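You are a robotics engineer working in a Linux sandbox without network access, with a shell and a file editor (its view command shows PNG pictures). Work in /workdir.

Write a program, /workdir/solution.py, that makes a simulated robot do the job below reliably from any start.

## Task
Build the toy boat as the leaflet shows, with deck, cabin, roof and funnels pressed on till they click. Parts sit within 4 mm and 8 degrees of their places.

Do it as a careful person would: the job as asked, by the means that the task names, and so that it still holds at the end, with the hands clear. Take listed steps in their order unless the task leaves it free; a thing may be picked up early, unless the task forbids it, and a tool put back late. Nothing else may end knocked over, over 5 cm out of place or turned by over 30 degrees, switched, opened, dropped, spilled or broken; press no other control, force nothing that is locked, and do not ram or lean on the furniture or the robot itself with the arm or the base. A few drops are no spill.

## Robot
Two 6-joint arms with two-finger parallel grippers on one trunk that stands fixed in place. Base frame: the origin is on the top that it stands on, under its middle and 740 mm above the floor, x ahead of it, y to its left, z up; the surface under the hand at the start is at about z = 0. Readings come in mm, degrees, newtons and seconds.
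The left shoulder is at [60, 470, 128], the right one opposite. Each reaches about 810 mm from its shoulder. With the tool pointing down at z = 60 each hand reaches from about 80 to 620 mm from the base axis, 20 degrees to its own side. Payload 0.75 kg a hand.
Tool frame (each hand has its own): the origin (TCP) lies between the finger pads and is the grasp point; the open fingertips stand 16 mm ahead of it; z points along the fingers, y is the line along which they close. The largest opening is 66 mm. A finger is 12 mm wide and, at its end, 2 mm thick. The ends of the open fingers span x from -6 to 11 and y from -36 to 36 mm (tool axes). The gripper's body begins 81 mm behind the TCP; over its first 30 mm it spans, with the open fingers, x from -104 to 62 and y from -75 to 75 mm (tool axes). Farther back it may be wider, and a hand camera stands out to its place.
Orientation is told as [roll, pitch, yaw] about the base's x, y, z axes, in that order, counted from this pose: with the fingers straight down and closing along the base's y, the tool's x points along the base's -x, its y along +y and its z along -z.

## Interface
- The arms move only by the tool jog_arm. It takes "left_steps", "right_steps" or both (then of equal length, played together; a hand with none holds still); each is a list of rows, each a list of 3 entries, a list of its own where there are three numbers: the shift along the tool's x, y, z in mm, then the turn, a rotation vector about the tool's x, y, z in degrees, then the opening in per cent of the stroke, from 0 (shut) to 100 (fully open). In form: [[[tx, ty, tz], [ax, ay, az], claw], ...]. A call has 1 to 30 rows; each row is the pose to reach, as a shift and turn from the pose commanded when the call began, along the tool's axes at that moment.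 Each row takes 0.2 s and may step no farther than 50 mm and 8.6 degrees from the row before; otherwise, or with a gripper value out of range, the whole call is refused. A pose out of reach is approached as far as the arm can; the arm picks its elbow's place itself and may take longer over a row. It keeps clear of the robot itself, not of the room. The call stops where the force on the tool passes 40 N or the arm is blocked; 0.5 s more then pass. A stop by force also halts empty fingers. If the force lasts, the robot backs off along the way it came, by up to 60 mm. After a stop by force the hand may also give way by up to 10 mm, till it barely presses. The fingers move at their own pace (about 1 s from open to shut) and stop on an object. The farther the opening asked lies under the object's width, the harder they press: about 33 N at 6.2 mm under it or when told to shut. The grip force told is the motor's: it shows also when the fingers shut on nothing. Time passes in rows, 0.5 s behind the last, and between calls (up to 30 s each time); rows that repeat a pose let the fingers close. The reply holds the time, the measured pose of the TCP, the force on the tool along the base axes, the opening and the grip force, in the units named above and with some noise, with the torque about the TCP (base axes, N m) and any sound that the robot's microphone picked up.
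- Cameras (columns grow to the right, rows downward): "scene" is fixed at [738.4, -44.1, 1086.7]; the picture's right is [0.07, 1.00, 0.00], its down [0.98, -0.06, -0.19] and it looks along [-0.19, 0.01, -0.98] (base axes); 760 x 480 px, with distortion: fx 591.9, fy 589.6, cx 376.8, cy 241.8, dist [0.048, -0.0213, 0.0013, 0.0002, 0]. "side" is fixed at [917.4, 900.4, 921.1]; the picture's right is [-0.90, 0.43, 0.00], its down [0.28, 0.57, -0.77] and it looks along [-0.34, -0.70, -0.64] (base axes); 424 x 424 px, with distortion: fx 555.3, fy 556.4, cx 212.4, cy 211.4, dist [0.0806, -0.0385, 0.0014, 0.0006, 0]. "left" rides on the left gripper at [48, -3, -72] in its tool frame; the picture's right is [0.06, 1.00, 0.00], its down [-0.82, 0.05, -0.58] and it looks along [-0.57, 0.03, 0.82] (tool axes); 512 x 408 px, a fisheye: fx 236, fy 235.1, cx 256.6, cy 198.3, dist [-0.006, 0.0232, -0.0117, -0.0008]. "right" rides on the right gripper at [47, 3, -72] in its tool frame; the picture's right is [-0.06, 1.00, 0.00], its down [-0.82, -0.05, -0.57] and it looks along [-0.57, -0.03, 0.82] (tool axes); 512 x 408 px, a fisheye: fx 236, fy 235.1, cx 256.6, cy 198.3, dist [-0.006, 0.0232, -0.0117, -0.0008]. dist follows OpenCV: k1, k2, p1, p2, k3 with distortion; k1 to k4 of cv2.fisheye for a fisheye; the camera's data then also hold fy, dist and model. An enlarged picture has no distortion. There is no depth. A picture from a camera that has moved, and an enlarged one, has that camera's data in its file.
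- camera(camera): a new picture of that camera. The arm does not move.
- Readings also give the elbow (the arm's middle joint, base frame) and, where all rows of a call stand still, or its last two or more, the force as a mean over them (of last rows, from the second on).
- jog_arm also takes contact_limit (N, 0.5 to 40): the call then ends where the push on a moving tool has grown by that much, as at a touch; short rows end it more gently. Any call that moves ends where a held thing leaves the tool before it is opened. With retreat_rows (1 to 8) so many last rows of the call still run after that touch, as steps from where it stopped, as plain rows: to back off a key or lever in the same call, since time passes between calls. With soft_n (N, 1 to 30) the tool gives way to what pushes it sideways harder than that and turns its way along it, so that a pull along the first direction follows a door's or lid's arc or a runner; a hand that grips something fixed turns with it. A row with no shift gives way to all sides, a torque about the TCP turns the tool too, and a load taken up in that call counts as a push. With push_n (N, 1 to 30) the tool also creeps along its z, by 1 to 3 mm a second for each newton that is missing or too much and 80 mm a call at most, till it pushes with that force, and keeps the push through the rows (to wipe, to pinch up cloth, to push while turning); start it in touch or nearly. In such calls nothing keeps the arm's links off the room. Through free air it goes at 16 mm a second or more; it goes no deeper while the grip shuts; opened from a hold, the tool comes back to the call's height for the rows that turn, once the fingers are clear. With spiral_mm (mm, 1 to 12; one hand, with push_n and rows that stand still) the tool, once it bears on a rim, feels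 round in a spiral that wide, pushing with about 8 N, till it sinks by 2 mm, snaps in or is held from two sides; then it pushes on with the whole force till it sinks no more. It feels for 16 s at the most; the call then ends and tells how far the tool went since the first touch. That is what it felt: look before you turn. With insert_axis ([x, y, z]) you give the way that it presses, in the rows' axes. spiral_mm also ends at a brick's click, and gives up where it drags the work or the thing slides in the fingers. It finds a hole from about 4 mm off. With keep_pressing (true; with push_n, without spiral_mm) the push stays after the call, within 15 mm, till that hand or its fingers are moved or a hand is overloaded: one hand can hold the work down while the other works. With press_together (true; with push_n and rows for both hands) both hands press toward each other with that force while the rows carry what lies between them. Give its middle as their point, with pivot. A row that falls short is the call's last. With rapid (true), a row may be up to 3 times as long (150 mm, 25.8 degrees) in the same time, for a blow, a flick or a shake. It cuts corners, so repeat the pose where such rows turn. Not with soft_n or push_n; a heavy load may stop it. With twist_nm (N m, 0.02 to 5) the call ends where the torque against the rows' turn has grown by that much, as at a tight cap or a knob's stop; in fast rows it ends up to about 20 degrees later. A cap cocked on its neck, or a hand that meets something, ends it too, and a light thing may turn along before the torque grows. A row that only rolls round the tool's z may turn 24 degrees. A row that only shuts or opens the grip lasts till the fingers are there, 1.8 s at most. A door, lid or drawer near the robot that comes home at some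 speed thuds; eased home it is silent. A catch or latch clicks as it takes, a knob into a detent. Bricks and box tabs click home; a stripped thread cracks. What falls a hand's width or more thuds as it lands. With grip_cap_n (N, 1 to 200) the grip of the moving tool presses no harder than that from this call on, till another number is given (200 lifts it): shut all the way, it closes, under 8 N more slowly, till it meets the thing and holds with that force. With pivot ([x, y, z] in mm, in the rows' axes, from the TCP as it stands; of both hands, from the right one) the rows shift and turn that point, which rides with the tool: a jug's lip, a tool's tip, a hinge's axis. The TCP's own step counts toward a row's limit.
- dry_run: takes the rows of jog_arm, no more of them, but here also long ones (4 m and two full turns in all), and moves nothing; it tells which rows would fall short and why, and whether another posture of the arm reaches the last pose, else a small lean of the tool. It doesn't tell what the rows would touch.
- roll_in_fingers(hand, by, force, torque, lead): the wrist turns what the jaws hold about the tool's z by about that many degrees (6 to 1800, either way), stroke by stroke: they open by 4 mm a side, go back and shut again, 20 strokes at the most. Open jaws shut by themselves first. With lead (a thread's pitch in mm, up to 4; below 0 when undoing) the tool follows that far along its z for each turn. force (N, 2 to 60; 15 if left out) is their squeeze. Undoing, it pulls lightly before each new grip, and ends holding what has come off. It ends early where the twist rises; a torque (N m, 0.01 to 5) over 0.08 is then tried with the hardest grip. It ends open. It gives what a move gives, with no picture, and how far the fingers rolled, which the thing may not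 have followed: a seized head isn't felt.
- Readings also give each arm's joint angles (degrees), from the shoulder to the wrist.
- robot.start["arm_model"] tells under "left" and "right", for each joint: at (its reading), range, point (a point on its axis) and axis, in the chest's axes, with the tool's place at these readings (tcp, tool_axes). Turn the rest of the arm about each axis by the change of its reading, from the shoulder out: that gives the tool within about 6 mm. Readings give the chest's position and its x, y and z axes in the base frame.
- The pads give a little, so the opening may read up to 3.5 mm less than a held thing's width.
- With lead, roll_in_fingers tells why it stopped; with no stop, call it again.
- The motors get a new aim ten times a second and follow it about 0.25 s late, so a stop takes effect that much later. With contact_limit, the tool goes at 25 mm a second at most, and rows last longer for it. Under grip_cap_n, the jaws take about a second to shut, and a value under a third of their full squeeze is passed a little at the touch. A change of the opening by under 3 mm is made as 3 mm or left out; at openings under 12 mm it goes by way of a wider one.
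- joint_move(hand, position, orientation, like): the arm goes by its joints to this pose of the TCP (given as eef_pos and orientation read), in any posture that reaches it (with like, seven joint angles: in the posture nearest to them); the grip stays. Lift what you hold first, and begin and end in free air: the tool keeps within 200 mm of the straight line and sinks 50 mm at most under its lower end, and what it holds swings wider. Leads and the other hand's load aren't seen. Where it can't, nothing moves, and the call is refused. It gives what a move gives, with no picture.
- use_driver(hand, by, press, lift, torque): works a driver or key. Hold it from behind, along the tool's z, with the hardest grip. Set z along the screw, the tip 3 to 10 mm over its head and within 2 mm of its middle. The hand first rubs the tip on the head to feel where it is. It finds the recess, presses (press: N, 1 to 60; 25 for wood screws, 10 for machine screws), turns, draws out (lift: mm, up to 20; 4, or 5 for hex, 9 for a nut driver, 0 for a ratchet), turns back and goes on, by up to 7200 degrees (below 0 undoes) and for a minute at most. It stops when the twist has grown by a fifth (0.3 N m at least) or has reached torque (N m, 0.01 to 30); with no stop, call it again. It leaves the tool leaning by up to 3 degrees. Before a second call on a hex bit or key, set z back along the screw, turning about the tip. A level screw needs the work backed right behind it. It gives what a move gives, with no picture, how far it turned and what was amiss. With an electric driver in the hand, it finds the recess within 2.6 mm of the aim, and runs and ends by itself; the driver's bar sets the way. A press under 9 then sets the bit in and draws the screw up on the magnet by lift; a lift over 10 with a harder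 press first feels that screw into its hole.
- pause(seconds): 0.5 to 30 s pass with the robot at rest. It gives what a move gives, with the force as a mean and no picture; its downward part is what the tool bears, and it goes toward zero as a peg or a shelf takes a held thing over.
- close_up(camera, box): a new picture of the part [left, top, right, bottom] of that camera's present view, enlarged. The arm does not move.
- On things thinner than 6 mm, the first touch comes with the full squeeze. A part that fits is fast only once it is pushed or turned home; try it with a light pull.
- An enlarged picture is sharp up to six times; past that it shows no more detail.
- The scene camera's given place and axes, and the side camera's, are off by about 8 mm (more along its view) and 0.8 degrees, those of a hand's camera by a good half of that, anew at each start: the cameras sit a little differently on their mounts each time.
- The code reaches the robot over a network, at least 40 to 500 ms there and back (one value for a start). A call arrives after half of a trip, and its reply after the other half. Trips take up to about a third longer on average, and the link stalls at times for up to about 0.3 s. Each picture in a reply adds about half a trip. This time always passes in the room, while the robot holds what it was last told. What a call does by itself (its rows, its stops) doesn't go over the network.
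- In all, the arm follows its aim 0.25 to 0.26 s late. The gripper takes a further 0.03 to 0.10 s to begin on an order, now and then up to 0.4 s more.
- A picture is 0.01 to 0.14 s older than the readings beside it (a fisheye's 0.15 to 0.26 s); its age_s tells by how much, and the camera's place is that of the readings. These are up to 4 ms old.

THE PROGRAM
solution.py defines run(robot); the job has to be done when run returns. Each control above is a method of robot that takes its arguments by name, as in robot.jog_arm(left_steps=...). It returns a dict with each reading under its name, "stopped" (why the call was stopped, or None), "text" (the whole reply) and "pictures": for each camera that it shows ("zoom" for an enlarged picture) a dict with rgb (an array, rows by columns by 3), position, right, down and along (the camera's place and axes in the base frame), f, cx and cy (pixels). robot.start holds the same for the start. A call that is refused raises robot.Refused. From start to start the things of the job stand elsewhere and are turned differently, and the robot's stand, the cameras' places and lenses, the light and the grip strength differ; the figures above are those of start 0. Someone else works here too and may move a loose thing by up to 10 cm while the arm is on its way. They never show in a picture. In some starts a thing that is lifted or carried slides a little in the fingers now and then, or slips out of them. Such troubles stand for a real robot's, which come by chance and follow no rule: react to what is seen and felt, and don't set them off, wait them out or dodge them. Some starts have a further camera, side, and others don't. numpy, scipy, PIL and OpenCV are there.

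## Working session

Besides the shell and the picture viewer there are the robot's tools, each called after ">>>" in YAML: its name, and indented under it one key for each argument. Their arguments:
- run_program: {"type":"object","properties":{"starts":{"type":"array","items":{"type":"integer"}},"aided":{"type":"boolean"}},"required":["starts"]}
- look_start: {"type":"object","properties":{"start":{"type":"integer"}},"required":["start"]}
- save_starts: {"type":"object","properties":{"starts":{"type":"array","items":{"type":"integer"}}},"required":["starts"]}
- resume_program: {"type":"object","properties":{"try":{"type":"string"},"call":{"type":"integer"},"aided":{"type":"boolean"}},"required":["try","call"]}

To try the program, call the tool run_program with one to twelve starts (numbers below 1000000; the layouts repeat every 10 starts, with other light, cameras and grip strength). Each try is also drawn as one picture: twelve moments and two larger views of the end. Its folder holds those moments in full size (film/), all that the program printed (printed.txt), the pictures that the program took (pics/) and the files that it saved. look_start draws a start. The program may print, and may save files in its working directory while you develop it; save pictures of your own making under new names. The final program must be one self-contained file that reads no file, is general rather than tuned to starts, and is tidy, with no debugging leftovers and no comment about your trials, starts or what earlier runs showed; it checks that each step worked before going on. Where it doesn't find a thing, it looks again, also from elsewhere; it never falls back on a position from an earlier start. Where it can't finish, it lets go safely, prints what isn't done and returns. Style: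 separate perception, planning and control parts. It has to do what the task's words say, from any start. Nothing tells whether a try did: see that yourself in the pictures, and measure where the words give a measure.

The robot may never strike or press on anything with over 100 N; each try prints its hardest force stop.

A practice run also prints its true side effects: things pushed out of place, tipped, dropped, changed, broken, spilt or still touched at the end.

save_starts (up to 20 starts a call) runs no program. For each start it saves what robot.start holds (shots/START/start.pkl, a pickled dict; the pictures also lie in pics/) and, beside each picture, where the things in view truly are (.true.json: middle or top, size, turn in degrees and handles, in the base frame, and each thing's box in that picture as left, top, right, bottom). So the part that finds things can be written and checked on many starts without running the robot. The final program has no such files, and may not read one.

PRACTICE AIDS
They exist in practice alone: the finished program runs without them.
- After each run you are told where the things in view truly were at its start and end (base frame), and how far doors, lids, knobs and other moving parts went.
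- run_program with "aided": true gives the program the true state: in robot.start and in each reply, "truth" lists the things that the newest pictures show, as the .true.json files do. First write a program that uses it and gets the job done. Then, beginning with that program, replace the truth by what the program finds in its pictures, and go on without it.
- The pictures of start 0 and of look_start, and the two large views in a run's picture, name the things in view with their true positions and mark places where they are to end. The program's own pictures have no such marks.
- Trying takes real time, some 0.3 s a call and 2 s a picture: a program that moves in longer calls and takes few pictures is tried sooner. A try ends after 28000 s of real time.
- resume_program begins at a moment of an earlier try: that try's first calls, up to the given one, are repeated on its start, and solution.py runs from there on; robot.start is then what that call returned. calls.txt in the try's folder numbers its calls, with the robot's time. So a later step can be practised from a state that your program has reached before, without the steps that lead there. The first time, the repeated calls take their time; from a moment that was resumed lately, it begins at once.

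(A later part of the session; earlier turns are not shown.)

```bash
cd /workdir && cat src/60_plan.py src/70_arm.py
```

```text
# ======================================================================================
# Planning: room for the hand and the arm, grasps and routes
# ======================================================================================

PINCH = np.array([2.7, 0, 10.5])
TIP_AHEAD = 16.0
SPAN_LIMIT = 592.0
BEAM_BEND = 11.3 * DEG
TILTS = np.array([-30, -20, -10, 0, 10, 15, 20, 25, 30, 35, 40, 45]) * DEG


def tool_pose(place, heading, tilt):
    """The hand with its pinch at a place; a positive tilt points the fingers along the heading."""
    return pose(turn(UP * heading) @ turn(-EY * tilt) @ FINGERS_DOWN, place) @ shift(*-PINCH)


def raised(frame, height):
    return shift(0, 0, height) @ frame


def hand_solids(opening):
    """Boxes in the tool's frame: back z, front z, and x and y limits at the back and the front."""
    h = opening / 2
    return np.array([[-40, TIP_AHEAD, -23, 19, h, h + 26, -2.2, 7.7, h, h + 2],
                     [-40, TIP_AHEAD, -23, 19, -h - 26, -h, -2.2, 7.7, -h - 2, -h],
                     [-60, -40, -30, 25, h, h + 32, -23, 19, h, h + 26],
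                     [-60, -40, -30, 25, -h - 32, -h, -23, 19, -h - 26, -h],
                     [-80, -60] + [-30, 26, -h - 32, h + 32] * 2,
                     [-100, -79] + [-32, 32, -76, 76] * 2,
                     [-100, -62] + [30, 64, -15, 15] * 2,
                     [-145, -81] + [-112, -30, -25, 25] * 2,
                     [-215, -95] + [-35, 35, -40, 40] * 2], float)


def solid_corners(solids):
    return solids[:, [(2 + 4 * end + i, 4 + 4 * end + j, end) for end in (0, 1) for i in (0, 1) for j in (0, 1)]]


def solid_gaps(solids, points, most=17.0):
    """How near the points come to each solid, up to a most."""
    corners, near = solid_corners(solids), True
    for values, low, high in zip(points.T.astype(np.float32), corners.min(1).T - most, corners.max(1).T + most):
        near = near & (values > np.float32(low)[:, None]) & (values < np.float32(high)[:, None])
    solid, point = np.divmod(np.flatnonzero(near), len(points) or 1)
    (x, y, z), rows = points[point].T, solids[solid].T
    share = np.clip((z - rows[0]) / (rows[1] - rows[0]), 0, 1)
    x0, x1, y0, y1 = rows[2:6] + share * (rows[6:] - rows[2:6])
    squares = sum(np.maximum(np.maximum(low - v, v - high), 0) ** 2 for v, low, high in ((x, x0, x1), (y, y0, y1), (z, *rows[:2])))
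    return np.sqrt([squares[solid == k].min(initial=most ** 2) for k in range(len(solids))])


def leaflet_gap(points):
    """How far points are from the wedge between the shoulders that is left to the leaflet."""
    x, y, z = np.moveaxis(points, -1, 0)
    outside = np.maximum([145 - x, np.abs(y - 113) - 259, z - 268], 0)
    return np.maximum(np.linalg.norm(outside, axis=0), (x - 318) * 0.882 + z * 0.47)


def swing_of(linkage, tool):
    """The bearing of the wrist from the shoulder, and the hand's heading counted from it."""
    out = tool[:3, 3] - linkage.lengths[2] * tool[:3, 2] - linkage.shoulder
    bearing = np.arctan2(out[1], out[0])
    return bearing, wrapped(np.arctan2(-tool[0, 1], tool[1, 1]) - bearing)


def arm_margin(linkage, tool):
    """The least of what is left of the arm's reach and of its links' room over the leaflet."""
    upper, fore, hand = linkage.lengths
    wrist = tool[:3, 3] - hand * tool[:3, 2]
    out = wrist - linkage.shoulder
    span, level = np.linalg.norm(out), unit(out * (1, 1, 0))
    if not 280 < span < SPAN_LIMIT:
        return min(SPAN_LIMIT - span, span - 280)
    rise = np.arcsin(out[2] / span) + np.arccos((upper ** 2 + span ** 2 - fore ** 2) / (2 * upper * span))
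    elbow = linkage.shoulder + upper * (np.cos(rise) * level + np.sin(rise) * UP)
    beam = np.cos(rise + BEAM_BEND) * level + np.sin(rise + BEAM_BEND) * UP
    return min(SPAN_LIMIT - span, 3 * (leaflet_gap(linkage.shoulder + np.arange(100, 300, 8)[:, None] * beam).min() - 23),
               leaflet_gap(np.linspace(elbow, wrist, 8)).min() - 45)


class Clutter:
    """The things that stand about, as points."""

    def __init__(self, placed):
        self.points = np.vstack([np.zeros((0, 3))] + [carry(frame, thing.cloud()) for thing, frame in placed])

    def near(self, place, radius):
        nearby = Clutter([])
        nearby.points = self.points[np.linalg.norm(self.points[:, :2] - place[:2], axis=1) < radius]
        return nearby

    def gaps(self, tool, solids, leeway=0.0):
        """How near each solid comes to the parts or the leaflet, and, but for the fingers, the trays."""
        corners = carry(tool, solid_corners(solids))
        gaps = np.minimum(solid_gaps(solids, carry(inverse(tool), self.points)), leaflet_gap(corners).min(1) + 3 * leeway)
        gaps[2:] = np.minimum(gaps[2:], corners[2:, :, 2].min(1) - 18)
        return gaps


class Stance:
    """A way for the hand to be at a hold: its pose in the part's frame, its opening and its cost."""

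    def __init__(self, hold, grasp, opening, cost):
        self.hold, self.grasp, self.opening, self.cost = hold, grasp, opening, cost


def grasp_pose(pinch, heading, tilt, floor):
    """The hand at a pinch, drawn back as far as keeps the fingertips off the floor."""
    grasp = tool_pose(pinch, heading, tilt)
    lowest = carry(grasp, [(-2.2, 0, TIP_AHEAD), (7.7, 0, TIP_AHEAD)])[:, 2].min()
    return grasp @ shift(0, 0, -max(0, floor + 0.3 - lowest) / np.cos(tilt))


class Site:
    """A part at a pose among other things, where a hand is to come down from `lift` above."""

    def __init__(self, part, frame, others, lift, leeway=0.0):
        self.frame, self.lift, self.leeway = frame, lift, leeway
        self.clutter, self.stances = Clutter(others + [(part, frame)]).near(frame[:3, 3], 230), {}

    def strain(self, arm, grasp):
        """The cost of a grasp to the arm; infinite if it cannot reach."""
        tool = self.frame @ grasp
        reach, swing = arm_margin(arm.linkage, tool), abs(swing_of(arm.linkage, tool)[1])
        if reach > -2 * self.leeway:
            reach = min(reach, arm_margin(arm.linkage, raised(tool, self.lift)))
        if swing > (150 + 3 * self.leeway) * DEG or reach <= -2 * self.leeway:
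            return np.inf
        return max(0, 30 - reach) / 3 + swing / (25 * DEG)

    def stance(self, hold, grasp):
        """The stance with that grasp; its cost is infinite if there is no room for the hand."""
        if grasp.tobytes() not in self.stances:
            for spare in (14, 10, 6):
                opening = min(hold.width + spare, STROKE)
                gaps = np.min([self.clutter.gaps(raised(self.frame @ grasp, height), hand_solids(opening), self.leeway)
                               for height in (0, 15, 35)], axis=0)
                fingers, body = gaps[:2].min(), gaps[2:].min()
                cramped, fits = body < 4 - self.leeway, fingers > min(spare / 2 - 1, 3) - self.leeway / 2
                if cramped or fits:
                    break
            cost = max(0, 16 - body) + 2 * max(0, 6 - fingers) + (14 - spare) / 2
            self.stances[grasp.tobytes()] = Stance(hold, grasp, opening, cost if fits and not cramped else np.inf)
        return self.stances[grasp.tobytes()]


def plan_leg(arms, part, holds, start, goal, others, good=0.0, leeway=0.0):
    """The arm and the stance with which to take a part at `start` for `goal`, or None.

    `others` lists the other things with their poses.  A cost under `good` is good enough; the
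    leeway cuts down the room that the hand and the arm keep.
    """
    here, there = Site(part, start, others, 45, leeway), Site(part, goal, others, part.depth + 20, leeway)
    options = []
    for arm, hold, tilt in itertools.product(arms, holds, TILTS):
        turns = np.zeros(1) if hold.pinch[:2].any() else part.turns
        steps = np.round(turns * len(hold.headings) / (2 * np.pi)).astype(int)
        grasps = [grasp_pose(hold.pinch, heading, tilt, part.foot) for heading in hold.headings]
        puts = np.array([there.strain(arm, grasp) for grasp in grasps])
        for k, grasp in enumerate(grasps if np.isfinite(puts).any() else []):
            strain = here.strain(arm, grasp) + abs(tilt - 8 * DEG) / (3 * DEG) + 10 * (hold in part.handles)
            options += [(strain + puts[j], arm, hold, grasp, grasps[j]) for j in (k + steps) % len(grasps)]
    best, least = None, np.inf
    for strain, arm, hold, take, put in sorted(options, key=lambda option: option[0]):
        if strain >= least or least < good:
            break
        cost = strain + there.stance(hold, put).cost
        if cost < least and cost + here.stance(hold, take).cost < least:
            best, least = (arm, here.stance(hold, take)), cost + here.stance(hold, take).cost
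    return best


def plan_put(arm, goal, others):
    """The turn on its goal and the stance with which to put down the part that an arm holds, or None."""
    part = arm.held
    site, best, least = Site(part, goal, others, part.depth + 20, 3.0), None, np.inf
    for spin in (upright((0, 0, 0), angle) for angle in part.turns):
        grasp = spin @ inverse(part.local)
        strain = site.strain(arm, grasp)
        if strain < least and strain + site.stance(arm.hold, grasp).cost < least:
            best, least = (spin, site.stance(arm.hold, grasp)), strain + site.stance(arm.hold, grasp).cost
    return best


def room_round(places, others):
    """How far each place is from the nearest outline of these things, as seen from above."""
    rings = [cv2.convexHull(carry(frame, thing.cloud())[:, :2].astype(np.float32)) for thing, frame in others]
    return np.array([min((-cv2.pointPolygonTest(ring, place[:2], True) for ring in rings), default=np.inf)
                     for place in places])


def free_spots(part, arms, others):
    """Poses for a part on the bare table with room round them, the handiest for these arms first."""
    places = np.mgrid[350:620:10, -260:150:10, 0:1].reshape(3, -1).T.astype(float)
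    room = np.minimum(room_round(places, others) - np.linalg.norm(part.cloud()[:, :2], axis=1).max(), 30)
    cost = np.max([np.linalg.norm(places - arm.linkage.shoulder, axis=1) for arm in arms], axis=0) - 3 * room
    cost += 2 * np.maximum(385 - places[:, 0], 0)
    cost[room < 8] = np.inf
    for _ in range(16):
        best = cost.argmin()
        if np.isinf(cost[best]):
            return
        out = places[best] - arms[0].linkage.shoulder
        for heading in [heading_of(part.pose)] + [np.arctan2(out[1], out[0])] * bool(part.period):
            yield upright(places[best] - part.foot * UP, heading)
        cost[np.linalg.norm(places - places[best], axis=1) < 25] = np.inf


def lookouts(arms, place, others):
    """Up to two poses, each with its arm, from which a hand's camera sees a place from different sides."""
    clutter, options, chosen = Clutter(others), [], []
    for arm, heading, height in itertools.product(arms, ANY_WAY, (150, 180)):
        tool = tool_pose(np.r_[place, height] - 120 * turn(UP * heading) @ EX, heading, -15 * DEG)
        swing = abs(swing_of(arm.linkage, tool)[1])
        if swing < 100 * DEG and arm_margin(arm.linkage, tool) > 10 and clutter.gaps(tool, hand_solids(STROKE)).min() > 16:
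            options.append((swing + height, heading, arm, tool))
    for _, heading, arm, tool in sorted(options, key=lambda option: option[0]):
        if len(chosen) < 2 and all(abs(wrapped(heading - other)) > 40 * DEG for other in chosen):
            chosen.append(heading)
            yield arm, tool


def glide(linkage, start, goal, share):
    """A pose part of the way between two, turning the way that the wrist's limits allow."""
    change = sum(swing_of(linkage, goal)) - sum(swing_of(linkage, start))
    rest = turn_vector(start[:3, :3].T @ turn(-UP * change) @ goal[:3, :3])
    return pose(turn(UP * change * share) @ start[:3, :3] @ turn(rest * share),
                start[:3, 3] + share * (goal[:3, 3] - start[:3, 3]))


def plan_route(linkage, start, goal, solids, clutter):
    """Poses a row apart: up, across as low as there is room, and down."""
    def line(first, second, pace):
        count = int(np.linalg.norm(second[:3, 3] - first[:3, 3]) / pace) + 1
        return [raised(first, (second[2, 3] - first[2, 3]) * (k + 1) / count) for k in range(count)]

    turning = abs(sum(swing_of(linkage, goal)) - sum(swing_of(linkage, start))) + abs(lean_of(goal) - lean_of(start))
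    count = int(max(np.linalg.norm(goal[:3, 3] - start[:3, 3]) / 25, turning / (7 * DEG))) + 2
    best, least = None, np.inf
    for height in min(start[2, 3], goal[2, 3]) + np.array([0, 20, 40, 60, 85, 110, 140]):
        first, last = (raised(end, max(0, height - end[2, 3])) for end in (start, goal))
        for inward in (0, 30, 60, 100):
            if height + inward / 2 > least:
                break
            across = [glide(linkage, first, last, k / count) for k in range(count + 1)]
            for k, row in enumerate(across):
                row[:2, 3] += inward * np.sin(np.pi * k / count) * unit(linkage.shoulder[:2] - row[:2, 3])
            cost = height + inward / 2 + 30 * sum(max(0, -arm_margin(linkage, row)) for row in across)
            for row in across if cost < least else []:
                cost += 30 * max(0, 16 - clutter.near(row[:3, 3], 200).gaps(row, solids).min())
            if cost < least:
                best, least = line(start, first, 20) + across[1:] + line(last, goal, 20), cost
    return best


# ======================================================================================
# Control: one arm with soft, sticky joints
# ======================================================================================

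STROKE = 66.0
SHOULDER = 1
SAG = np.array([0, -1.3, -0.5, 0, 0, 0]) * DEG
SLIDING = np.array([0.13, 1.05, 0.42, 0.1, 0.2, 0.15]) * DEG
STICKING = np.array([0.2, 1.35, 0.55, 0.3, 0.42, 0.3]) * DEG
STIFFNESS = np.array([230, 200, 230, 40, 105, 8]) * 1000.0
CREEP_TIME = 27.0
HAND_PLAY = spread(0.35, 0.12)


class Trouble(Exception):
    """A step did not work out."""


def read_pose(reply, side):
    rotation = Rotation.from_euler("xyz", reply[side + "_orientation"], degrees=True).as_matrix()
    return pose(rotation @ FINGERS_DOWN, reply[side + "_eef_pos"])


class Arm:
    """Moves the true hand, as the filter knows it, by leading each joint by its sag and friction."""

    def __init__(self, robot, side, world):
        start = robot.start
        self.robot, self.side, self.world = robot, side, world
        chest = pose(np.array(start["chest axes"], float).T, start["chest position"])
        self.linkage = Linkage(side + " arm", start["arm_model"][side], chest)
        world.put(self.linkage, None, np.eye(4), np.diag(np.array([0.7, 0.7, 1, 1.3, 1.6, 2.5]) * DEG) ** 2)
        self.hand = world.put(Body(side + " hand"), self.linkage, np.eye(4), HAND_PLAY)
        self.camera, self.held, self.hold, self.adrift = None, None, None, True
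        self.take(start)
        self.command, self.opening, self.sag = self.linkage.reading, STROKE, SAG.copy()

    def take(self, reply):
        self.angles = reply[self.side + "_joint angles"]
        self.linkage.take(read_pose(reply, self.side), np.radians(self.angles)[Linkage.TURNING])
        self.width, self.force = reply[self.side + "_grip_width"], np.array(reply[self.side + "_wrist_force"], float)
        if self.held and any(sound in str(reply.get("heard")) for sound in ("snap", "click")):
            self.held.clicked = self.held.clicks and np.linalg.norm(self.held.miss()[:3]) < 6

    def engage(self):
        """Command a pose outright, so that the command is known from here on."""
        self.command, self.adrift = self.linkage.moved(self.sag), False
        angles = Rotation.from_matrix(self.command[:3, :3] @ FINGERS_DOWN).as_euler("xyz", degrees=True)
        self.take(self.robot.joint_move(hand=self.side, position=self.command[:3, 3].tolist(),
                                        orientation=angles.tolist(), like=self.angles))

    def send(self, commands, opening=None):
        """Play commanded poses as rows."""
        self.opening = self.opening if opening is None else float(np.clip(opening, 0, STROKE))
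        rows, last = [], self.command
        for command in commands:
            step = twist_between(last, command)
            count = int(max(np.linalg.norm(step[:3]) / 48, np.linalg.norm(step[3:]) / (8.3 * DEG))) + 1
            rows += [twisted(last, step * (k + 1) / count) for k in range(count)]
            last = command
        for batch in np.array_split(rows, len(rows) // 22 + 1):
            steps = [twist_between(self.command, row) for row in batch]
            steps = [[s[:3].tolist(), np.degrees(s[3:]).tolist(), 100 * self.opening / STROKE] for s in steps]
            before, reply = self.linkage.joints, self.robot.jog_arm(**{self.side + "_steps": steps})
            self.take(reply)
            self.world.fade(self.hand, np.exp(-np.linalg.norm(self.linkage.joints - before) / (25 * DEG)), HAND_PLAY)
            self.command = self.linkage.reading if reply["stopped"] else batch[-1]
            if reply["stopped"]:
                self.adrift = True
                raise Trouble(f"the {self.side} arm was {reply['stopped'].split(';')[0]}")
            if self.held and not self.hold.fills(min(self.width, self.hold.width)):
                raise Trouble(f"the {self.held.name} has slipped")

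    def grip(self, opening):
        """Open or shut the fingers, with the arm at ease."""
        self.send([self.command], opening)

    def lead(self):
        """How far each joint's command lies ahead of the joint."""
        linkage = self.linkage
        aim = linkage.forward(linkage.joints)[0] @ inverse(linkage.reading) @ self.command
        return linkage.solve(aim, linkage.joints) - linkage.joints

    def change_for(self, target, change=np.zeros(6)):
        """The change of the joints that brings the true hand to the target."""
        linkage = self.linkage
        aim = linkage.forward(linkage.joints)[0] @ inverse(linkage.reading) @ target @ inverse(self.hand.local)
        return linkage.solve(aim, linkage.joints + linkage.offsets + change) - linkage.joints - linkage.offsets

    def lead_for(self, force):
        """The lead with which the pinch pushes on something with a force told in the base frame."""
        force = force @ self.hand.pose[:3, :3]
        return self.linkage.slope.T @ np.r_[force, np.cross(PINCH, force)] / STIFFNESS

    def follow(self, targets, opening=None, push=0.0):
        """Move the true hand through poses a row apart; at the last, push down with so many newtons."""
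        changes = [np.zeros(6)]
        for target in targets:
            changes.append(self.change_for(target, changes[-1]))
        ways = np.tanh(np.diff(changes, axis=0) / (0.05 * DEG))
        leads = [self.sag + SLIDING * way for way in (ways[0], *ways, ways[-1])]
        leads[-1] = leads[-1] + self.lead_for(-UP * push)
        before = self.linkage.joints
        self.send([self.linkage.moved(change + lead) for change, lead in zip(changes + changes[-1:], leads)], opening)
        if not (push or self.adrift):
            sliding = (np.abs(self.linkage.joints - before) > 0.7 * DEG) & (np.abs(ways[-1]) > 0.9)
            surprise = np.clip(self.lead() - leads[-1], -0.6 * STICKING, 0.6 * STICKING)
            self.sag += np.array([0.1, 0.4, 0.4, 0.2, 0.2, 0.1]) * sliding * surprise

    def rise(self, height):
        self.go(raised(self.hand.pose, height), 8)

    def go(self, target, pace=25.0, **options):
        """Move the true hand along a straight line, `pace` mm a row."""
        start = self.hand.pose
        step = twist_between(start, target)
        count = int(max(np.linalg.norm(step[:3]) / pace, np.linalg.norm(step[3:]) / (6 * DEG))) + 1
        self.follow([twisted(start, step * (k + 1) / count) for k in range(count)], **options)

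    def arc(self, tip):
        """The twist of a frame that rides on the hand, as the shoulder alone raises it by 1 mm; and that turn."""
        twist = twist_map(inverse(tip)) @ self.linkage.slope[:, SHOULDER]
        rise = (self.hand.pose @ tip)[2, :3] @ twist[:3]
        return twist / rise, np.eye(6)[SHOULDER] / rise

    def dip(self, tip, depth):
        """Lower the hand by the shoulder alone, so that no other joint's friction makes it stray."""
        change = -depth * self.arc(tip)[1]
        shares = np.minimum(np.arange(int(depth) + 3) / depth, 1)
        self.send([self.linkage.moved(self.sag + SLIDING * np.sign(change) + share * change) for share in shares])

    def press(self, force, rows=4):
        """Push straight down where the hand is, rising to that force over the rows."""
        down = np.linalg.solve(self.linkage.slope, np.r_[-UP @ self.hand.pose[:3, :3], 0, 0, 0])
        lead = self.sag + SLIDING * np.tanh(down / (0.05 * DEG))
        self.send([self.linkage.moved(lead + self.lead_for(-UP * force * min(1, (k + 1) / rows))) for k in range(rows + 2)])

    def ease(self):
        """Stop pushing."""
        self.send([self.linkage.moved(self.sag)])

    def trim(self, tip, target, tolerance, tries=3):
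        """Bring an upright frame that rides on the hand to a target, within tolerances along its axes.

        Height is counted along the shoulder's arc.  A joint that breaks free jumps by about a
        millimetre, so the last of the way is crept.
        """
        height = np.eye(6)[2]
        weights = (np.eye(6) - np.outer(self.arc(tip)[0] - height, height)) / tolerance[:, None]
        for _ in range(tries):
            miss = weights @ twist_between(self.hand.pose @ tip, target)
            if np.abs(miss).max() <= 1:
                return True
            slope = weights @ twist_map(inverse(tip)) @ self.linkage.slope
            leads, seconds = creep_plan(slope, miss)
            if seconds < 14:
                self.send([self.linkage.moved(self.sag + leads)] * int(np.clip(5 * seconds - 5, 1, 21)))
            else:
                change = sparse_change(slope, miss)
                stickier = np.clip(np.sign(change) * (self.lead() - self.sag) - STICKING, 0, 0.3 * DEG)
                lead = np.sign(change) * (np.maximum(np.abs(change) + SLIDING, 1.05 * STICKING) + stickier)
                self.send([self.linkage.moved(self.sag + lead)] * 2)
        return False


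def creep_plan(slope, miss):
    """The leads, within the joints' friction, that soonest make up the miss, and how long that takes."""
    rates = 0.75 * STICKING / CREEP_TIME
    for seconds in (1.5, 2.2, 3.3, 5, 7, 10, 13, 20):
        shares = lsq_linear(np.vstack([slope * rates * seconds, 0.1 * np.eye(6)]), np.r_[miss, np.zeros(6)], (-1, 1)).x
        if np.abs(slope @ (shares * rates * seconds) - miss).max() < 0.7:
            break
    return shares * rates * CREEP_TIME, seconds


def sparse_change(slope, miss):
    """The joint change that leaves the least miss, when each joint that jumps has its price."""
    best, least = np.zeros(6), np.inf
    for chosen in range(1, 64):
        moving = [k for k in range(6) if chosen >> k & 1]
        part = slope[:, moving]
        change = np.linalg.solve(part.T @ part + np.eye(len(moving)) / (2 * DEG) ** 2, part.T @ miss)
        scatter = np.linalg.norm(part * (STICKING - SLIDING)[moving], axis=0)
        cost = np.sum((part @ change - miss) ** 2) + np.sum(scatter ** 2) / 4
        if cost < least:
            best, least = np.zeros(6), cost
            best[moving] = change
    return best
```

```bash
cd /workdir && cat src/80_build.py src/90_job.py
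```

```text
# ======================================================================================
# Control: taking parts and putting them down
# ======================================================================================

TAKING = np.r_[1.3, 1.3, 1.4, np.array([2.5, 2.5, 2.5]) * DEG]
AIMING = np.r_[0.5, 0.5, 2.5, np.array([1.5, 1.5, 0.8]) * DEG]
HOVER, INSERTIONS = 4.0, 7
HARDEST_PRESS = 33.0
CLOSE, WIDE = 14, 80


class Hands:
    """What an arm does with one part.  Each step is checked, and raises Trouble if it fails."""

    def __init__(self, world, table, eyes):
        self.world, self.table, self.eyes = world, table, eyes

    def travel(self, arm, goal, opening=None):
        solids = hand_solids(max(arm.width, opening or 0))
        if arm.held:
            corners = carry(arm.held.local, arm.held.cloud())
            (x0, y0, z0), (x1, y1, z1) = corners.min(0), corners.max(0)
            solids = np.vstack([solids, [z0, z1] + [x0, x1, y0, y1] * 2])
            self.world.loosen(arm.held, spread(1, 2))
        arm.follow(plan_route(arm.linkage, arm.hand.pose, goal, solids, Clutter(self.table.standing(arm.held))), opening)

    def park(self, arm):
        """Take the hand to its own side, out of the other arm's way and the fixed cameras' view."""
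        side = np.sign(arm.linkage.shoulder[1])
        goal = tool_pose((350, 550 * side, 190), 15 * DEG * side, 0)
        if np.linalg.norm(arm.hand.pose[:3, 3] - goal[:3, 3]) > 30:
            self.travel(arm, goal)
        if arm.adrift:
            arm.engage()

    def expect(self, arm, thing, seen):
        """Give up a thing that was not seen in its place, unless the fingers still feel it."""
        if not seen and thing is not arm.held:
            thing.known = False
            raise Trouble(f"the {thing.name} is not where it was")

    def look_at(self, arm, part):
        self.expect(arm, part, self.eyes.look_at(arm.camera, part))

    def look_at_seat(self, arm, part, margin=CLOSE):
        """Measure the held part and the boat; where the view does not show the boat, take a wider one."""
        seen = any(self.eyes.look_at_seat(arm.camera, part, margin)[1] for margin in sorted({margin, WIDE}))
        self.expect(arm, self.table.hull, seen)

    def look_round(self, arms, thing, place):
        """Search for a thing round a place with the hands' cameras."""
        for arm, tool in lookouts(arms, place, self.table.standing()):
            if not thing.known:
                self.travel(arm, tool, STROKE)
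                area = np.repeat(place, 2) + (-130, 130, -130, 130)
                self.eyes.seek(arm.camera, self.eyes.tiles(arm.camera, area), thing)
                self.park(arm)

    def take(self, arm, part, stance):
        grasp = stance.grasp
        over = carry(part.pose, part.cloud())[:, 2].max() - carry(part.pose @ grasp, PINCH)[2] + 32
        self.world.loosen(part, resting_spread(part.pose, 2, 2, 0.3, 0.3))
        self.travel(arm, raised(part.pose @ grasp, over), stance.opening)
        self.look_at(arm, part)
        for height in (over - 8, 16):
            arm.go(raised(part.pose @ grasp, height), 10)
            self.look_at(arm, part)
        arm.go(raised(part.pose @ grasp, 1.0), 4)
        arm.trim(inverse(grasp), part.pose, TAKING)
        arm.ease()
        miss = twist_between(part.pose @ grasp, arm.hand.pose)
        arm.grip(0)
        if not stance.hold.fills(arm.width):
            arm.grip(stance.opening)
            self.expect(arm, part, False)
        if part.home is None:
            part.home = part.pose
        arm.hold = stance.hold
        arm.held = self.world.put(part, arm.hand, inverse(twisted(grasp, miss * (1, 0, 1, 0, 1, 0))), spread(1, 1.5))
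        arm.rise(5 if part is self.table.hull else 30)

    def let_go(self, arm, opening):
        part, arm.held = arm.held, None
        self.world.attach(part, None)
        arm.ease()
        arm.grip(opening)
        arm.rise(25)

    def set_down(self, arm, goal, stance):
        part = arm.held
        self.travel(arm, raised(goal, 8) @ inverse(part.local))
        self.look_at(arm, part)
        arm.go(raised(goal, -1) @ inverse(part.local), 2, push=2)
        self.let_go(arm, stance.opening)
        frame = upright(np.r_[part.pose[:2, 3], goal[2, 3]], heading_of(part.pose))
        self.world.put(part, None, frame, resting_spread(frame, 2, 2))
        self.look_at(arm, part)

    def seat(self, arm, stance):
        """Put the part that the arm holds on its seat, let go, and see that it sits."""
        part, strays = arm.held, []
        self.travel(arm, raised(part.target(), part.depth + 25) @ inverse(part.local))
        self.look_at_seat(arm, part, WIDE)
        try:
            if not any(self.insert(arm, part, strays) for _ in range(INSERTIONS)):
                raise Trouble(f"the {part.name} does not go in")
        except Trouble:
            if not part.clicked:
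                raise
        self.let_go(arm, stance.opening)
        self.world.loosen(self.table.hull, resting_spread(self.table.hull.pose, 1, 0.4, 0.05, 0.05))
        for margin in (CLOSE, 3 * CLOSE):
            self.world.put(part, part.support, inverse(part.support.seat) @ part.seat, spread(1.2, 1.6))
            seen = self.eyes.look_at_seat(arm.camera, part, margin)[0]
            self.note("after", part, arm)
            if part.clicked or seen and part.sits():
                return self.table.mark(part, True)
        self.world.attach(part, None)
        part.known = seen
        raise Trouble(f"the {part.name} does not sit right")

    def insert(self, arm, part, strays):
        """Aim the part from just above its seat, lower it and press it.  Returns whether it went home.

        `strays` gathers how far off its aim the part has come down, and the next aim allows for that.
        """
        aim = -sum(strays, np.zeros(2)) / (len(strays) + 1.5)
        self.hover(arm, part, shift(*aim, part.depth))
        self.note("hover", part, arm)
        arm.dip(part.local, max(part.miss()[2] - part.depth, 0) + 4.5)
        self.note("dip", part, arm)
        strays.append(np.clip(part.miss()[:2] - aim, -2.5, 2.5))
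        if self.lower(arm, part) and self.drive_home(arm, part):
            return True
        arm.rise(max(part.depth + HOVER - part.miss()[2], 2))
        return False

    def hover(self, arm, part, mouth):
        """Hold the part where a dip will take it to this pose, told in the frame of its seat."""
        arm.go(raised(part.target() @ mouth, HOVER + 0.5) @ inverse(part.local), 4)
        if arm.adrift:
            arm.engage()
        self.world.loosen(part, spread(0.3, 0.6))
        self.look_at_seat(arm, part)
        arm.trim(part.local, twisted(part.target() @ mouth, HOVER * arm.arc(part.local)[0]), AIMING, 5)

    def lower(self, arm, part):
        """Go on down with a light push, unless the part stands on the rim.  Returns whether it went in."""
        entered = part.miss()[2] < part.depth - 1.8
        if entered or not part.snug:
            for height in sorted({max(part.depth - 6, 0), 0}, reverse=True):
                arm.go(raised(part.target(), height) @ inverse(part.local), 1.5, push=3)
                self.note("down", part, arm)
                entered = part.miss()[2] < height + 3.5
                if not entered:
                    break
            self.world.loosen(self.table.hull, resting_spread(self.table.hull.pose, 1, 0.4, 0.05, 0.05))
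        self.world.loosen(part, spread(0.5, 1.5))
        return entered

    def drive_home(self, arm, part):
        """See that the part is down on its seat, and press it till it clicks if it is made to."""
        self.look_at_seat(arm, part)
        self.note("seen", part, arm)
        miss = part.miss()
        if not part.clicks:
            return miss[2] < 2.2 and np.hypot(*miss[:2]) < 3.5 and np.hypot(*miss[3:5]) < 5 * DEG
        for force in (10, 17, 23, 28) if miss[2] < 2.9 and np.hypot(*miss[:2]) < 3.5 else ():
            if not part.clicked and arm.force[2] < HARDEST_PRESS:
                arm.press(force)
                self.note("press %d" % force, part, arm)
        return part.clicked

    def note(self, *what):
        pass


# ======================================================================================
# The job: what to do next, and what to do when a step fails
# ======================================================================================

BERTH = upright((400, -30, 0), 125 * DEG)
TRIES_A_STEP, MOST_MOVES = 9, 90


class Job:
    """Builds the boat at a berth where both arms reach it."""

    def __init__(self, robot):
        self.world, self.table = World(), Table()
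        self.arms = [Arm(robot, side, self.world) for side in ("right", "left")]
        self.eyes = Eyes(robot, self.world, self.arms, self.table)
        self.hands = Hands(self.world, self.table, self.eyes)
        self.mishaps = (Trouble, robot.Refused)
        self.berthed, self.inspected, self.troubles = False, False, 0

    def attempt(self, *steps):
        """Do the steps until one fails.  Returns whether none did."""
        try:
            for step in steps:
                step()
        except self.mishaps as trouble:
            print("Trouble:", trouble)
            self.troubles += 1
            return False
        return True

    def build(self):
        """Go through the leaflet's steps; after a trouble, take stock and go on from what is there."""
        any(self.attempt(self.start_up) for _ in range(3))
        fewest = len(self.table.waiting())
        for _ in range(MOST_MOVES):
            if self.inspected or self.troubles >= TRIES_A_STEP:
                break
            self.attempt(self.clear_hands, self.take_stock, self.advance)
            if len(self.table.waiting()) < fewest:
                fewest, self.troubles = len(self.table.waiting()), 0
        any(self.attempt(self.clear_hands, self.put_away, self.clear_hands) for _ in range(3))

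    def start_up(self):
        for arm in self.arms:
            arm.engage()
            self.hands.park(arm)
            for opening in (50, 20):
                arm.grip(opening)
                self.eyes.find_fingers(arm)

    def holder(self):
        """The arm that holds a part, or None."""
        return next((arm for arm in self.arms if arm.held), None)

    def clear_hands(self):
        """See what the hands still hold, and park them."""
        for arm in self.arms:
            part = arm.held
            if part and arm.width < min(arm.hold.width / 2, 2):
                self.world.attach(part, None)
                arm.held, part.known = None, False
            if arm.hand.pose[2, 3] < 150:
                arm.rise(20)
            self.hands.park(arm)

    def take_stock(self):
        """Check that each loose thing is where it was, and search for those that are not."""
        table, eyes = self.table, self.eyes
        things = [part for part in table.loose() if part not in [arm.held for arm in self.arms]]
        things.sort(key=lambda part: -np.prod(np.ptp(part.shape.cloud(), axis=0)[:2]))
        tiles = eyes.tiles(eyes.fixed[0])
        for thing in things:
            thing.known = thing.known and eyes.confirm(eyes.fixed[0], tiles, thing)
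        for camera in eyes.fixed:
            missing = [thing for thing in table.trays + things if not thing.known]
            if missing and camera is not eyes.fixed[0]:
                tiles = eyes.tiles(camera)
            for thing in missing:
                eyes.seek(camera, tiles, thing)

    def search(self, part):
        """Look for a part that the fixed cameras have missed: on its seat, then from nearby."""
        table, haunts = self.table, self.table.haunts(part)
        if part.home is not None and part.support and table.hull.known:
            last = part.pose
            part.known = any(self.eyes.on_seat(camera, part) for camera in self.eyes.fixed)
            if part.known and part.sits() and part.clicks == part.clicked:
                return table.mark(part, True)
            self.world.put(part, None, part.pose if part.known else last, spread(3, 3))
        if not part.known:
            part.searches += 1
            self.hands.look_round(self.arms, part, haunts[(part.searches - 1) % len(haunts)])
        if not part.known:
            raise Trouble(f"the {part.name} is not to be found")

    def inspect(self):
        """See that the parts that are not clicked on still sit on the boat."""
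        for part in [part for part in self.table.hull.riders if not part.clicked]:
            seen = [self.eyes.on_seat(camera, part) for camera in self.eyes.fixed]
            if False in seen and True not in seen:
                part.known = False
                self.world.attach(part, None)
                self.table.mark(part, False)
                raise Trouble(f"the {part.name} has left its seat")
        self.inspected = True

    def advance(self):
        """Make the next move that brings the boat on."""
        hull, waiting, holder = self.table.hull, self.table.waiting(), self.holder()
        if holder and not (self.berthed and hull.known and holder.hold in waiting[0].holds and self.troubles % 3):
            return self.put_away()
        for part in [hull] + waiting[:1]:
            if not part.known:
                return self.search(part)
        if not waiting:
            return self.inspect()
        if self.berthed:
            return self.fit(waiting[0])
        awkward = [part for part in waiting if part.known and not self.leg_to_berth(part, part.pose)]
        if any(self.relay(part) for part in awkward) or waiting[0] in awkward and self.make_room(waiting[0]):
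            return
        if (np.abs(twist_between(BERTH, hull.pose)[[0, 1, 5]]) > (12, 12, 6 * DEG)).any():
            if any(self.in_berth(part, part.pose) for part in awkward):
                raise Trouble("the berth cannot be cleared")
            self.move(hull, BERTH, self.arms)
        self.berthed = True

    def at_berth(self, part):
        """The things that stand about when it is this part's turn at the berth."""
        parts = self.table.parts
        boat = parts[:parts.index(part)]
        return [(thing, frame) for thing, frame in self.table.standing(part) if thing not in boat] + [
            (thing, BERTH @ thing.seat) for thing in boat]

    def in_berth(self, part, frame):
        """Whether a part at that pose lies where the boat is to stand."""
        boat = [(thing, BERTH @ thing.seat) for thing in (self.table.hull, self.table.named("axle"))]
        return room_round(carry(frame, part.cloud()[::5]), boat).min() < 6

    def leg_to_berth(self, part, start):
        """The way to take a part from there to its seat at the berth; None also if it would lie in the berth."""
        if not self.in_berth(part, start):
            return plan_leg(self.arms, part, part.holds, start, BERTH @ part.seat, self.at_berth(part), np.inf)

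    def relay(self, part, clear_of=()):
        """Bring a part to a spot from which it can go to its seat, or else a step nearer to one.

        Returns whether it could be moved.
        """
        now, later, seat = self.table.standing(part) + list(clear_of), self.at_berth(part), BERTH @ part.seat
        for taker in self.arms if part.stands else ():
            if not plan_leg([taker], part, part.holds, seat, seat, later, np.inf):
                continue
            for spot in free_spots(part, [taker], now + later):
                if self.leg_to_berth(part, spot) and self.move(part, spot, self.arms):
                    return True
            giver, middles = [arm for arm in self.arms if arm is not taker], []
            for spot in free_spots(part, [taker] + giver, now):
                if plan_leg([taker], part, part.holds, spot, spot, now, np.inf):
                    middles.append(spot)
                    if self.move(part, spot, giver):
                        return True
            for spot in free_spots(part, giver, now):
                onward = (plan_leg(giver, part, part.holds + part.handles, spot, middle, now, np.inf) for middle in middles[:3])
                if any(onward) and self.move(part, spot, giver):
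                    return True
        return False

    def make_room(self, part):
        """Take away the nearest neighbour of a part.  Returns whether there was one that could be moved."""
        distances = {other: np.linalg.norm(other.pose[:2, 3] - part.pose[:2, 3])
                     for other in self.table.waiting() if other.known and other is not part}
        zone = [(part, shift(*step) @ part.pose) for step in 60 * AROUND]
        return any(distances[other] < 90 and self.relay(other, zone) for other in sorted(distances, key=distances.get))

    def leg(self, arms, part, holds, goal):
        """The arm and the stance with which to take a part to a goal; after troubles, with less room."""
        legs = (plan_leg(arms, part, holds, part.pose, goal, self.table.standing(part), leeway=leeway)
                for leeway in ((0, 3) if self.troubles > 1 else (0,)))
        return next(filter(None, legs), None)

    def move(self, part, goal, arms):
        """Move a part to a pose on the table.  Returns False if none of the arms can."""
        others = self.table.standing(part)
        leg = self.leg(arms, part, part.holds + part.handles, goal)
        if leg:
            arm, stance = leg
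            self.hands.take(arm, part, stance)
            put = plan_put(arm, goal, others)
            if put is None:
                raise Trouble(f"the {part.name} cannot be put down as it is held")
            self.hands.set_down(arm, goal @ put[0], put[1])
        return bool(leg)

    def put_away(self):
        """Put down what a hand still holds: where it came from if there is room, else on a free spot."""
        arm = self.holder()
        if arm:
            part, others = arm.held, self.table.standing(arm.held)
            vacant = not any(thing.covers(part.home[:3, 3]) for thing, _ in others if thing in self.table.parts)
            for spot in itertools.chain([part.home] * vacant, free_spots(part, [arm], others)):
                put = plan_put(arm, spot, others)
                if put:
                    return self.hands.set_down(arm, spot @ put[0], put[1])
            raise Trouble(f"there is no place for the {part.name}")

    def fit(self, part):
        """Take a part, unless it is held already, and put it on its seat."""
        others = self.table.standing(part)
        if not self.holder():
            leg = self.leg(self.arms, part, part.holds, part.target())
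            if leg is None:
                self.berthed = False
                raise Trouble(f"no arm can take the {part.name} to the boat where it stands")
            self.hands.take(leg[0], part, leg[1])
        arm = self.holder()
        put = plan_put(arm, part.target(), others)
        if put is None:
            raise Trouble(f"the {part.name} cannot be put on as it is held")
        part.seat = part.seat @ put[0]
        self.hands.seat(arm, put[1])


def run(robot):
    job = Job(robot)
    job.build()
    waiting = [part.name for part in job.table.waiting()]
    print("Not on the boat: " + ", ".join(waiting) if waiting else "The boat is built.")
```

```bash
cd /workdir && cat dev/core.py dev/mk.py dev/harness.py dev/res.py dev/upgrade.py dev/sub.py dev/cp.py dev/sights.py; ls dev; ls runs | tail -30
```

```text
import re,json,os,glob,pickle,sys
W='/workdir/'
def params():
    t=open(W+'src/30_models.tpl').read()
    P={k:float(v) for k,v in re.findall(r'<(\w+)=(-?[\d.]+)>',t)}
    if os.path.exists(W+'src/params.json'): P.update({k:v for k,v in json.load(open(W+'src/params.json')).items() if k in P})
    return P
def models_src(P=None,nd=None):
    P=P or params()
    fmt=(lambda k,v:repr(float(v))) if nd is None else (lambda k,v:'%g'%round(v,3 if '_s' in k and abs(v)<1.01 and k[-2:] in('sx','sy') else nd))
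    return re.sub(r'<(\w+)(=-?[\d.]+)?>',lambda m:fmt(m.group(1),P[m.group(1)]),open(W+'src/30_models.tpl').read())
def source(upto='99',nd=None):
    out=''
    for f in sorted(glob.glob(W+'src/[0-9]*')):
        if os.path.basename(f)[:2]>upto: continue
        out+=models_src(nd=nd) if f.endswith('.tpl') else open(f).read()
    return out
def load(g,upto='99'):
    s=source(upto);fn='/tmp/solution_dev.py';open(fn,'w').write(s);exec(compile(s,fn,'exec'),g)
import sys;sys.path.insert(0,'/workdir/dev')
import core
s=core.source()
for f in sys.argv[1:]: s+='\n\n'+open('/workdir/dev/'+f+'.py').read()
open('/workdir/solution.py','w').write(s)
compile(s,'solution.py','exec')
# ---------------- development only ----------------
import pickle,io,sys,time,os,json,builtins
sys.path.insert(0,'/workdir/dev')
from draw import overlay
np.set_printoptions(suppress=True,precision=1,linewidth=200)
NAMES={'hull':'boat hull','aft weight':'ballast weight','fore weight':'ballast weight','axle':'paddle wheel axle','deck':'boat deck','cabin':'boat cabin','roof':'cabin roof','aft funnel':'boat funnel','fore funnel':'boat funnel','orange buoy':'orange lifebuoy','white buoy':'white lifebuoy','captain':'toy captain','mast':'boat mast'}
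def log(*a):
    with open('log.txt','a') as f: builtins.print(*a,file=f)
def print(*a):
    log('##',SPY.n,*a);builtins.print(SPY.n,*[str(x)[:110] for x in a])
def truth_pose(t):
    c=np.array(t['centre'],float);c[2]=t['foot_top_z'][0] if 'axle' not in t['name'] else c[2]
    return upright(c,t['yaw']*DEG)
class Spy:
    def __init__(s,robot,n=0): s.r=robot;s.start=robot.start;s.Refused=robot.Refused;s.n=n;s.truth=[];s.t=0;s.known=[];s.last=None
    def __getattr__(s,name):
        def call(**k):
            r=getattr(s.r,name)(**k);s.n+=1;s.t=r.get('time_s',s.t);s.last=r
            if 'truth' in r and r.get('pictures'):
                T=r['truth'];s.truth=T['things'] if isinstance(T,dict) else T
                with open('truth.jsonl','a') as f: f.write(json.dumps([s.n,s.t,k.get('camera'),[{q:t.get(q) for q in('name','centre','yaw','tilt','foot_top_z')} for t in s.truth if 'centre' in t]])+'\n')
            extra={k:v for k,v in r.items() if k in('sound','sounds','heard')}
            if r['stopped']: log(r['text'][:400])
            if r['stopped'] or extra: log('   !',s.n,name,r['stopped'],extra)
            return r
        return call
SPY=None
class P(pickle.Pickler):
    def persistent_id(s,o):
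        if o is SPY: return 'robot'
        if isinstance(o,type) and globals().get(o.__name__) is o and o.__module__==__name__: return o.__name__
class U(pickle.Unpickler):
    def persistent_load(s,n): return SPY if n=='robot' else globals()[n]
def checkpoint(J):
    P(open('cp_%d.pkl'%SPY.n,'wb')).dump((SPY.n,J));log('== checkpoint call',SPY.n,'t',SPY.t,'real %.0f cpu %.0f'%(time.time()-T0,time.process_time()))
def restore(path):
    SPY.n,J=U(open(path,'rb')).load();J.mishaps=(Trouble,SPY.Refused);exec(open('/workdir/dev/upgrade.py').read(),globals());return upgrade(J)
T0=time.time()
def wrap(cls,name):
    def deco(f):
        old=getattr(cls,name);setattr(cls,name,lambda self,*a,**k:f(old,self,*a,**k))
    return deco
def dump_view(v):
    if not hasattr(v,'tag'):
        v.tag='view_%04d_%d'%(SPY.n,len([f for f in os.listdir('.') if f.startswith('view_%04d'%SPY.n)]))
        cv2.imwrite(v.tag+'.jpg',v.rgb[...,::-1].astype(np.uint8),[cv2.IMWRITE_JPEG_QUALITY,97,cv2.IMWRITE_JPEG_SAMPLING_FACTOR,cv2.IMWRITE_JPEG_SAMPLING_FACTOR_444])
        with open('views.jsonl','a') as f: f.write(json.dumps(dict(tag=v.tag,focal=v.focal.tolist(),centre=v.centre.tolist(),model=v.model,dist=None if v.dist is None else v.dist.tolist(),cast=[float(c) for c in v.cast]))+'\n')
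@wrap(Eyes,'sight')
def _(old,self,camera,view,body,slack=1.0):
    e=self.world.relative(body,camera)[0];s=old(self,camera,view,body,slack);d=twist_between(e,s.frame)
    if camera.arm or merit_of(s)<1.25:
        fr=inverse(camera.pose);dump_view(view)
        with open('sights.jsonl','a') as f: f.write(json.dumps(dict(n=SPY.n,view=view.tag,cam=camera.name,body=body.name,slack=slack,held=bool(camera.arm and camera.arm.held is body),riders=[p.name for p in body.riders],parts={p.name:(fr@p.pose).round(5).tolist() for p in self.table.parts if p.known or p is body},hand=camera.arm and (fr@camera.arm.hand.pose).round(5).tolist(),width=camera.arm and camera.arm.width,doubt=self.world.relative(body,camera)[2].tolist(),frame=s.frame.round(5).tolist(),match=s.match,colour=s.colour,share=s.share,campose=camera.pose.round(5).tolist()))+'\n')
        log('     see %d %s %s%s m%.2f c%.2f s%.2f'%(SPY.n,camera.name,body.name,' wide' if slack>3 else '',s.match,s.colour,s.share),d[:3],d[3:]/DEG)
        view.marks=getattr(view,'marks',[])+[s]
        cv2.imwrite('fit_%04d.jpg'%SPY.n,overlay(view,view.marks,1.25,'%d %s'%(SPY.n,body.name)))
    return s
@wrap(Eyes,'adopt')
def _(old,self,camera,thing,s,rest):
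    old(self,camera,thing,s,rest);log('   found',SPY.n,camera.name,thing.name,'m%.2f c%.2f'%(s.match,s.colour),thing.pose[:3,3],'h%.0f lean%.0f'%(heading_of(thing.pose)/DEG,lean_of(thing.pose)/DEG))
def note(self,what,part,arm):
    m=part.miss();log('  ',SPY.n,what,part.name,m[:3],m[3:]/DEG,'F',arm.force,'w',arm.width)
Hands.note=note
@wrap(Hands,'take')
def _(old,self,arm,part,st):
    a=part.pose@st.grasp;log('-- take',SPY.n,part.name,part.pose[:3,3],arm.side,'t%d h%d cost%.0f open%d'%(np.arctan2(a[:3,2]@np.cross(a[:3,1],UP),-a[2,2])/DEG,np.arctan2(-a[0,1],a[1,1])/DEG,st.cost,st.opening));old(self,arm,part,st);log('   held',arm.width)
@wrap(Arm,'trim')
def _(old,self,tip,target,tol,*b):
    n,t=SPY.n,SPY.t;a=twist_between(self.hand.pose@tip,target);r=old(self,tip,target,tol,*b);m=twist_between(self.hand.pose@tip,target)
    log('     trim',r,SPY.n-n,'calls %.0fs'%(SPY.t-t),a[:3],'->',m[:3],m[3:]/DEG,'sag',(self.sag/DEG).round(2).tolist());return r
@wrap(Arm,'send')
def _(old,self,commands,opening=None):
    before=self.linkage.joints;old(self,commands,opening);s=self.side
    with open('arm.jsonl','a') as f: f.write(json.dumps(dict(n=SPY.n,t=SPY.t,side=s,by=sys._getframe(2).f_code.co_name,rows=len(commands),before=before.tolist(),joints=self.linkage.joints.tolist(),lead=self.lead().tolist(),sag=self.sag.tolist(),force=self.force.tolist(),torque=list(SPY.last[s+'_torque']),held=self.held and self.held.name,adrift=self.adrift,grip=SPY.last[s+'_grip_force'],width=self.width))+'\n')
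@wrap(Job,'advance')
def _(old,self):
    m,self.mishaps=self.mishaps,None;checkpoint(self);self.mishaps=m;old(self)
def begin(robot):
    global SPY;SPY=Spy(robot);return SPY
_run=run
def run(robot):
    _run(begin(robot));SPY.camera(camera='scene');print('t',SPY.t,'real %.0f cpu %.0f'%(time.time()-T0,time.process_time()))
"""python dev/res.py RUN CALL [x_file]: build a solution.py that goes on from a checkpoint"""
import sys;sys.path.insert(0,'/workdir/dev')
import core
s=core.source()+'\n\n'+open('/workdir/dev/harness.py').read()+'''
def tweak(J): pass
'''+''.join(open('/workdir/dev/'+f+'.py').read() for f in sys.argv[3:])+'''
def run(robot):
    begin(robot);J=restore('/workdir/runs/%s/cp_%s.pkl');Job.start_up=lambda s:None;tweak(J);J.build()
    print('left',[p.name for p in J.table.waiting()]);SPY.camera(camera='scene');print('t',SPY.t)
'''%tuple(sys.argv[1:3])
open('/workdir/solution.py','w').write(s);compile(s,'solution.py','exec')
def upgrade(J):
    for p,q in zip(J.table.parts,make_kit()):
        for k in('holds','handles','stands','snug','depth'): setattr(p,k,getattr(q,k))
        for k,v in q.__dict__.items(): p.__dict__.setdefault(k,v)
    for p in J.table.parts:
        if p.seated: J.table.mark(p,True)
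    for a in J.arms: a.hold=a.held and a.held.holds[0]
    for k,v in Table().__dict__.items(): J.table.__dict__.setdefault(k,v)
    return J
def sub(path,old,new):
    path='/workdir/src/'+path
    s=open(path).read();assert s.count(old)==1,(path,old,s.count(old));open(path,'w').write(s.replace(old,new))
"""load a checkpoint into the present sources"""
import sys,pickle,time,json,glob,os
sys.path.insert(0,'/workdir/dev')
import core
core.load(globals(),'99')
np.set_printoptions(suppress=True,precision=1,linewidth=200)
class _U(pickle.Unpickler):
    def persistent_load(s,n): return None if n=='robot' else globals()[n]
def load_cp(path):
    n,J=_U(open(path,'rb')).load();J.mishaps=(Trouble,);return upgrade(J)
def describe(arm,frame,grasp,merit=0):
    a=frame@grasp;h=np.arctan2(-a[0,1],a[1,1])/DEG
    return '%s t%d h%d m%.0f'%(arm.side[0],np.arctan2(a[:3,2]@np.cross(a[:3,1],UP),-a[2,2])/DEG,h,merit)

exec(open('/workdir/dev/upgrade.py').read())
"""logged sightings with their views"""
def sights(run):
    V={v['tag']:v for v in map(json.loads,open(run+'/views.jsonl'))}
    for s in map(json.loads,open(run+'/sights.jsonl')):
        def view(s=s):
            d=V[s['view']];rgb=cv2.imread(run+'/'+s['view']+'.jpg')[...,::-1]
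            return View(dict(rgb=rgb,right=EX,down=EY,along=UP,position=(0,0,0),f=d['focal'][0],fy=d['focal'][1],cx=d['centre'][0],cy=d['centre'][1],model=d['model'],dist=d['dist']),tuple(d['cast']))
        yield s,view
__pycache__
an1.py
an10.py
an11.py
an12.py
an2.py
an3.py
an4.py
an8.py
an9.py
armerr.py
armerr2.py
chk.py
col1.py
core.py
cp.py
draw.py
e1.py
e2.py
e3.py
e4.py
e5.py
e6.py
e7.py
e8.py
e9.py
exp_base.py
f1.py
f2.py
fit1.py
fric.py
harness.py
kin.py
leaf.py
leafshot.py
mk.py
mont.py
moves.py
plot.py
q1.py
q2.py
q3.py
q4.py
q5.py
q6.py
rect.py
reg.py
res.py
s1.py
shrink.py
sights.py
slide.py
st.py
sub.py
t_berth2.py
t_cand.py
t_conf.py
t_fing.py
t_mover.py
t_part.py
t_plan.py
t_relay.py
t_scan.py
t_survey.py
t_why.py
tr.py
tune.py
upgrade.py
v1.py
x_close.py
x_joint.py
x_spiral.py
026_start35
026_start36
026_start37
026_start38
027_start39
027_start40
027_start41
027_start42
027_start43
027_start44
027_start45
027_start46
028_start42
029_start42
030_start39
030_start40
030_start41
030_start42
031_start43
031_start44
031_start45
031_start46
031_start47
031_start48
031_start49
031_start50
031_start51
031_start52
031_start53
031_start54
```

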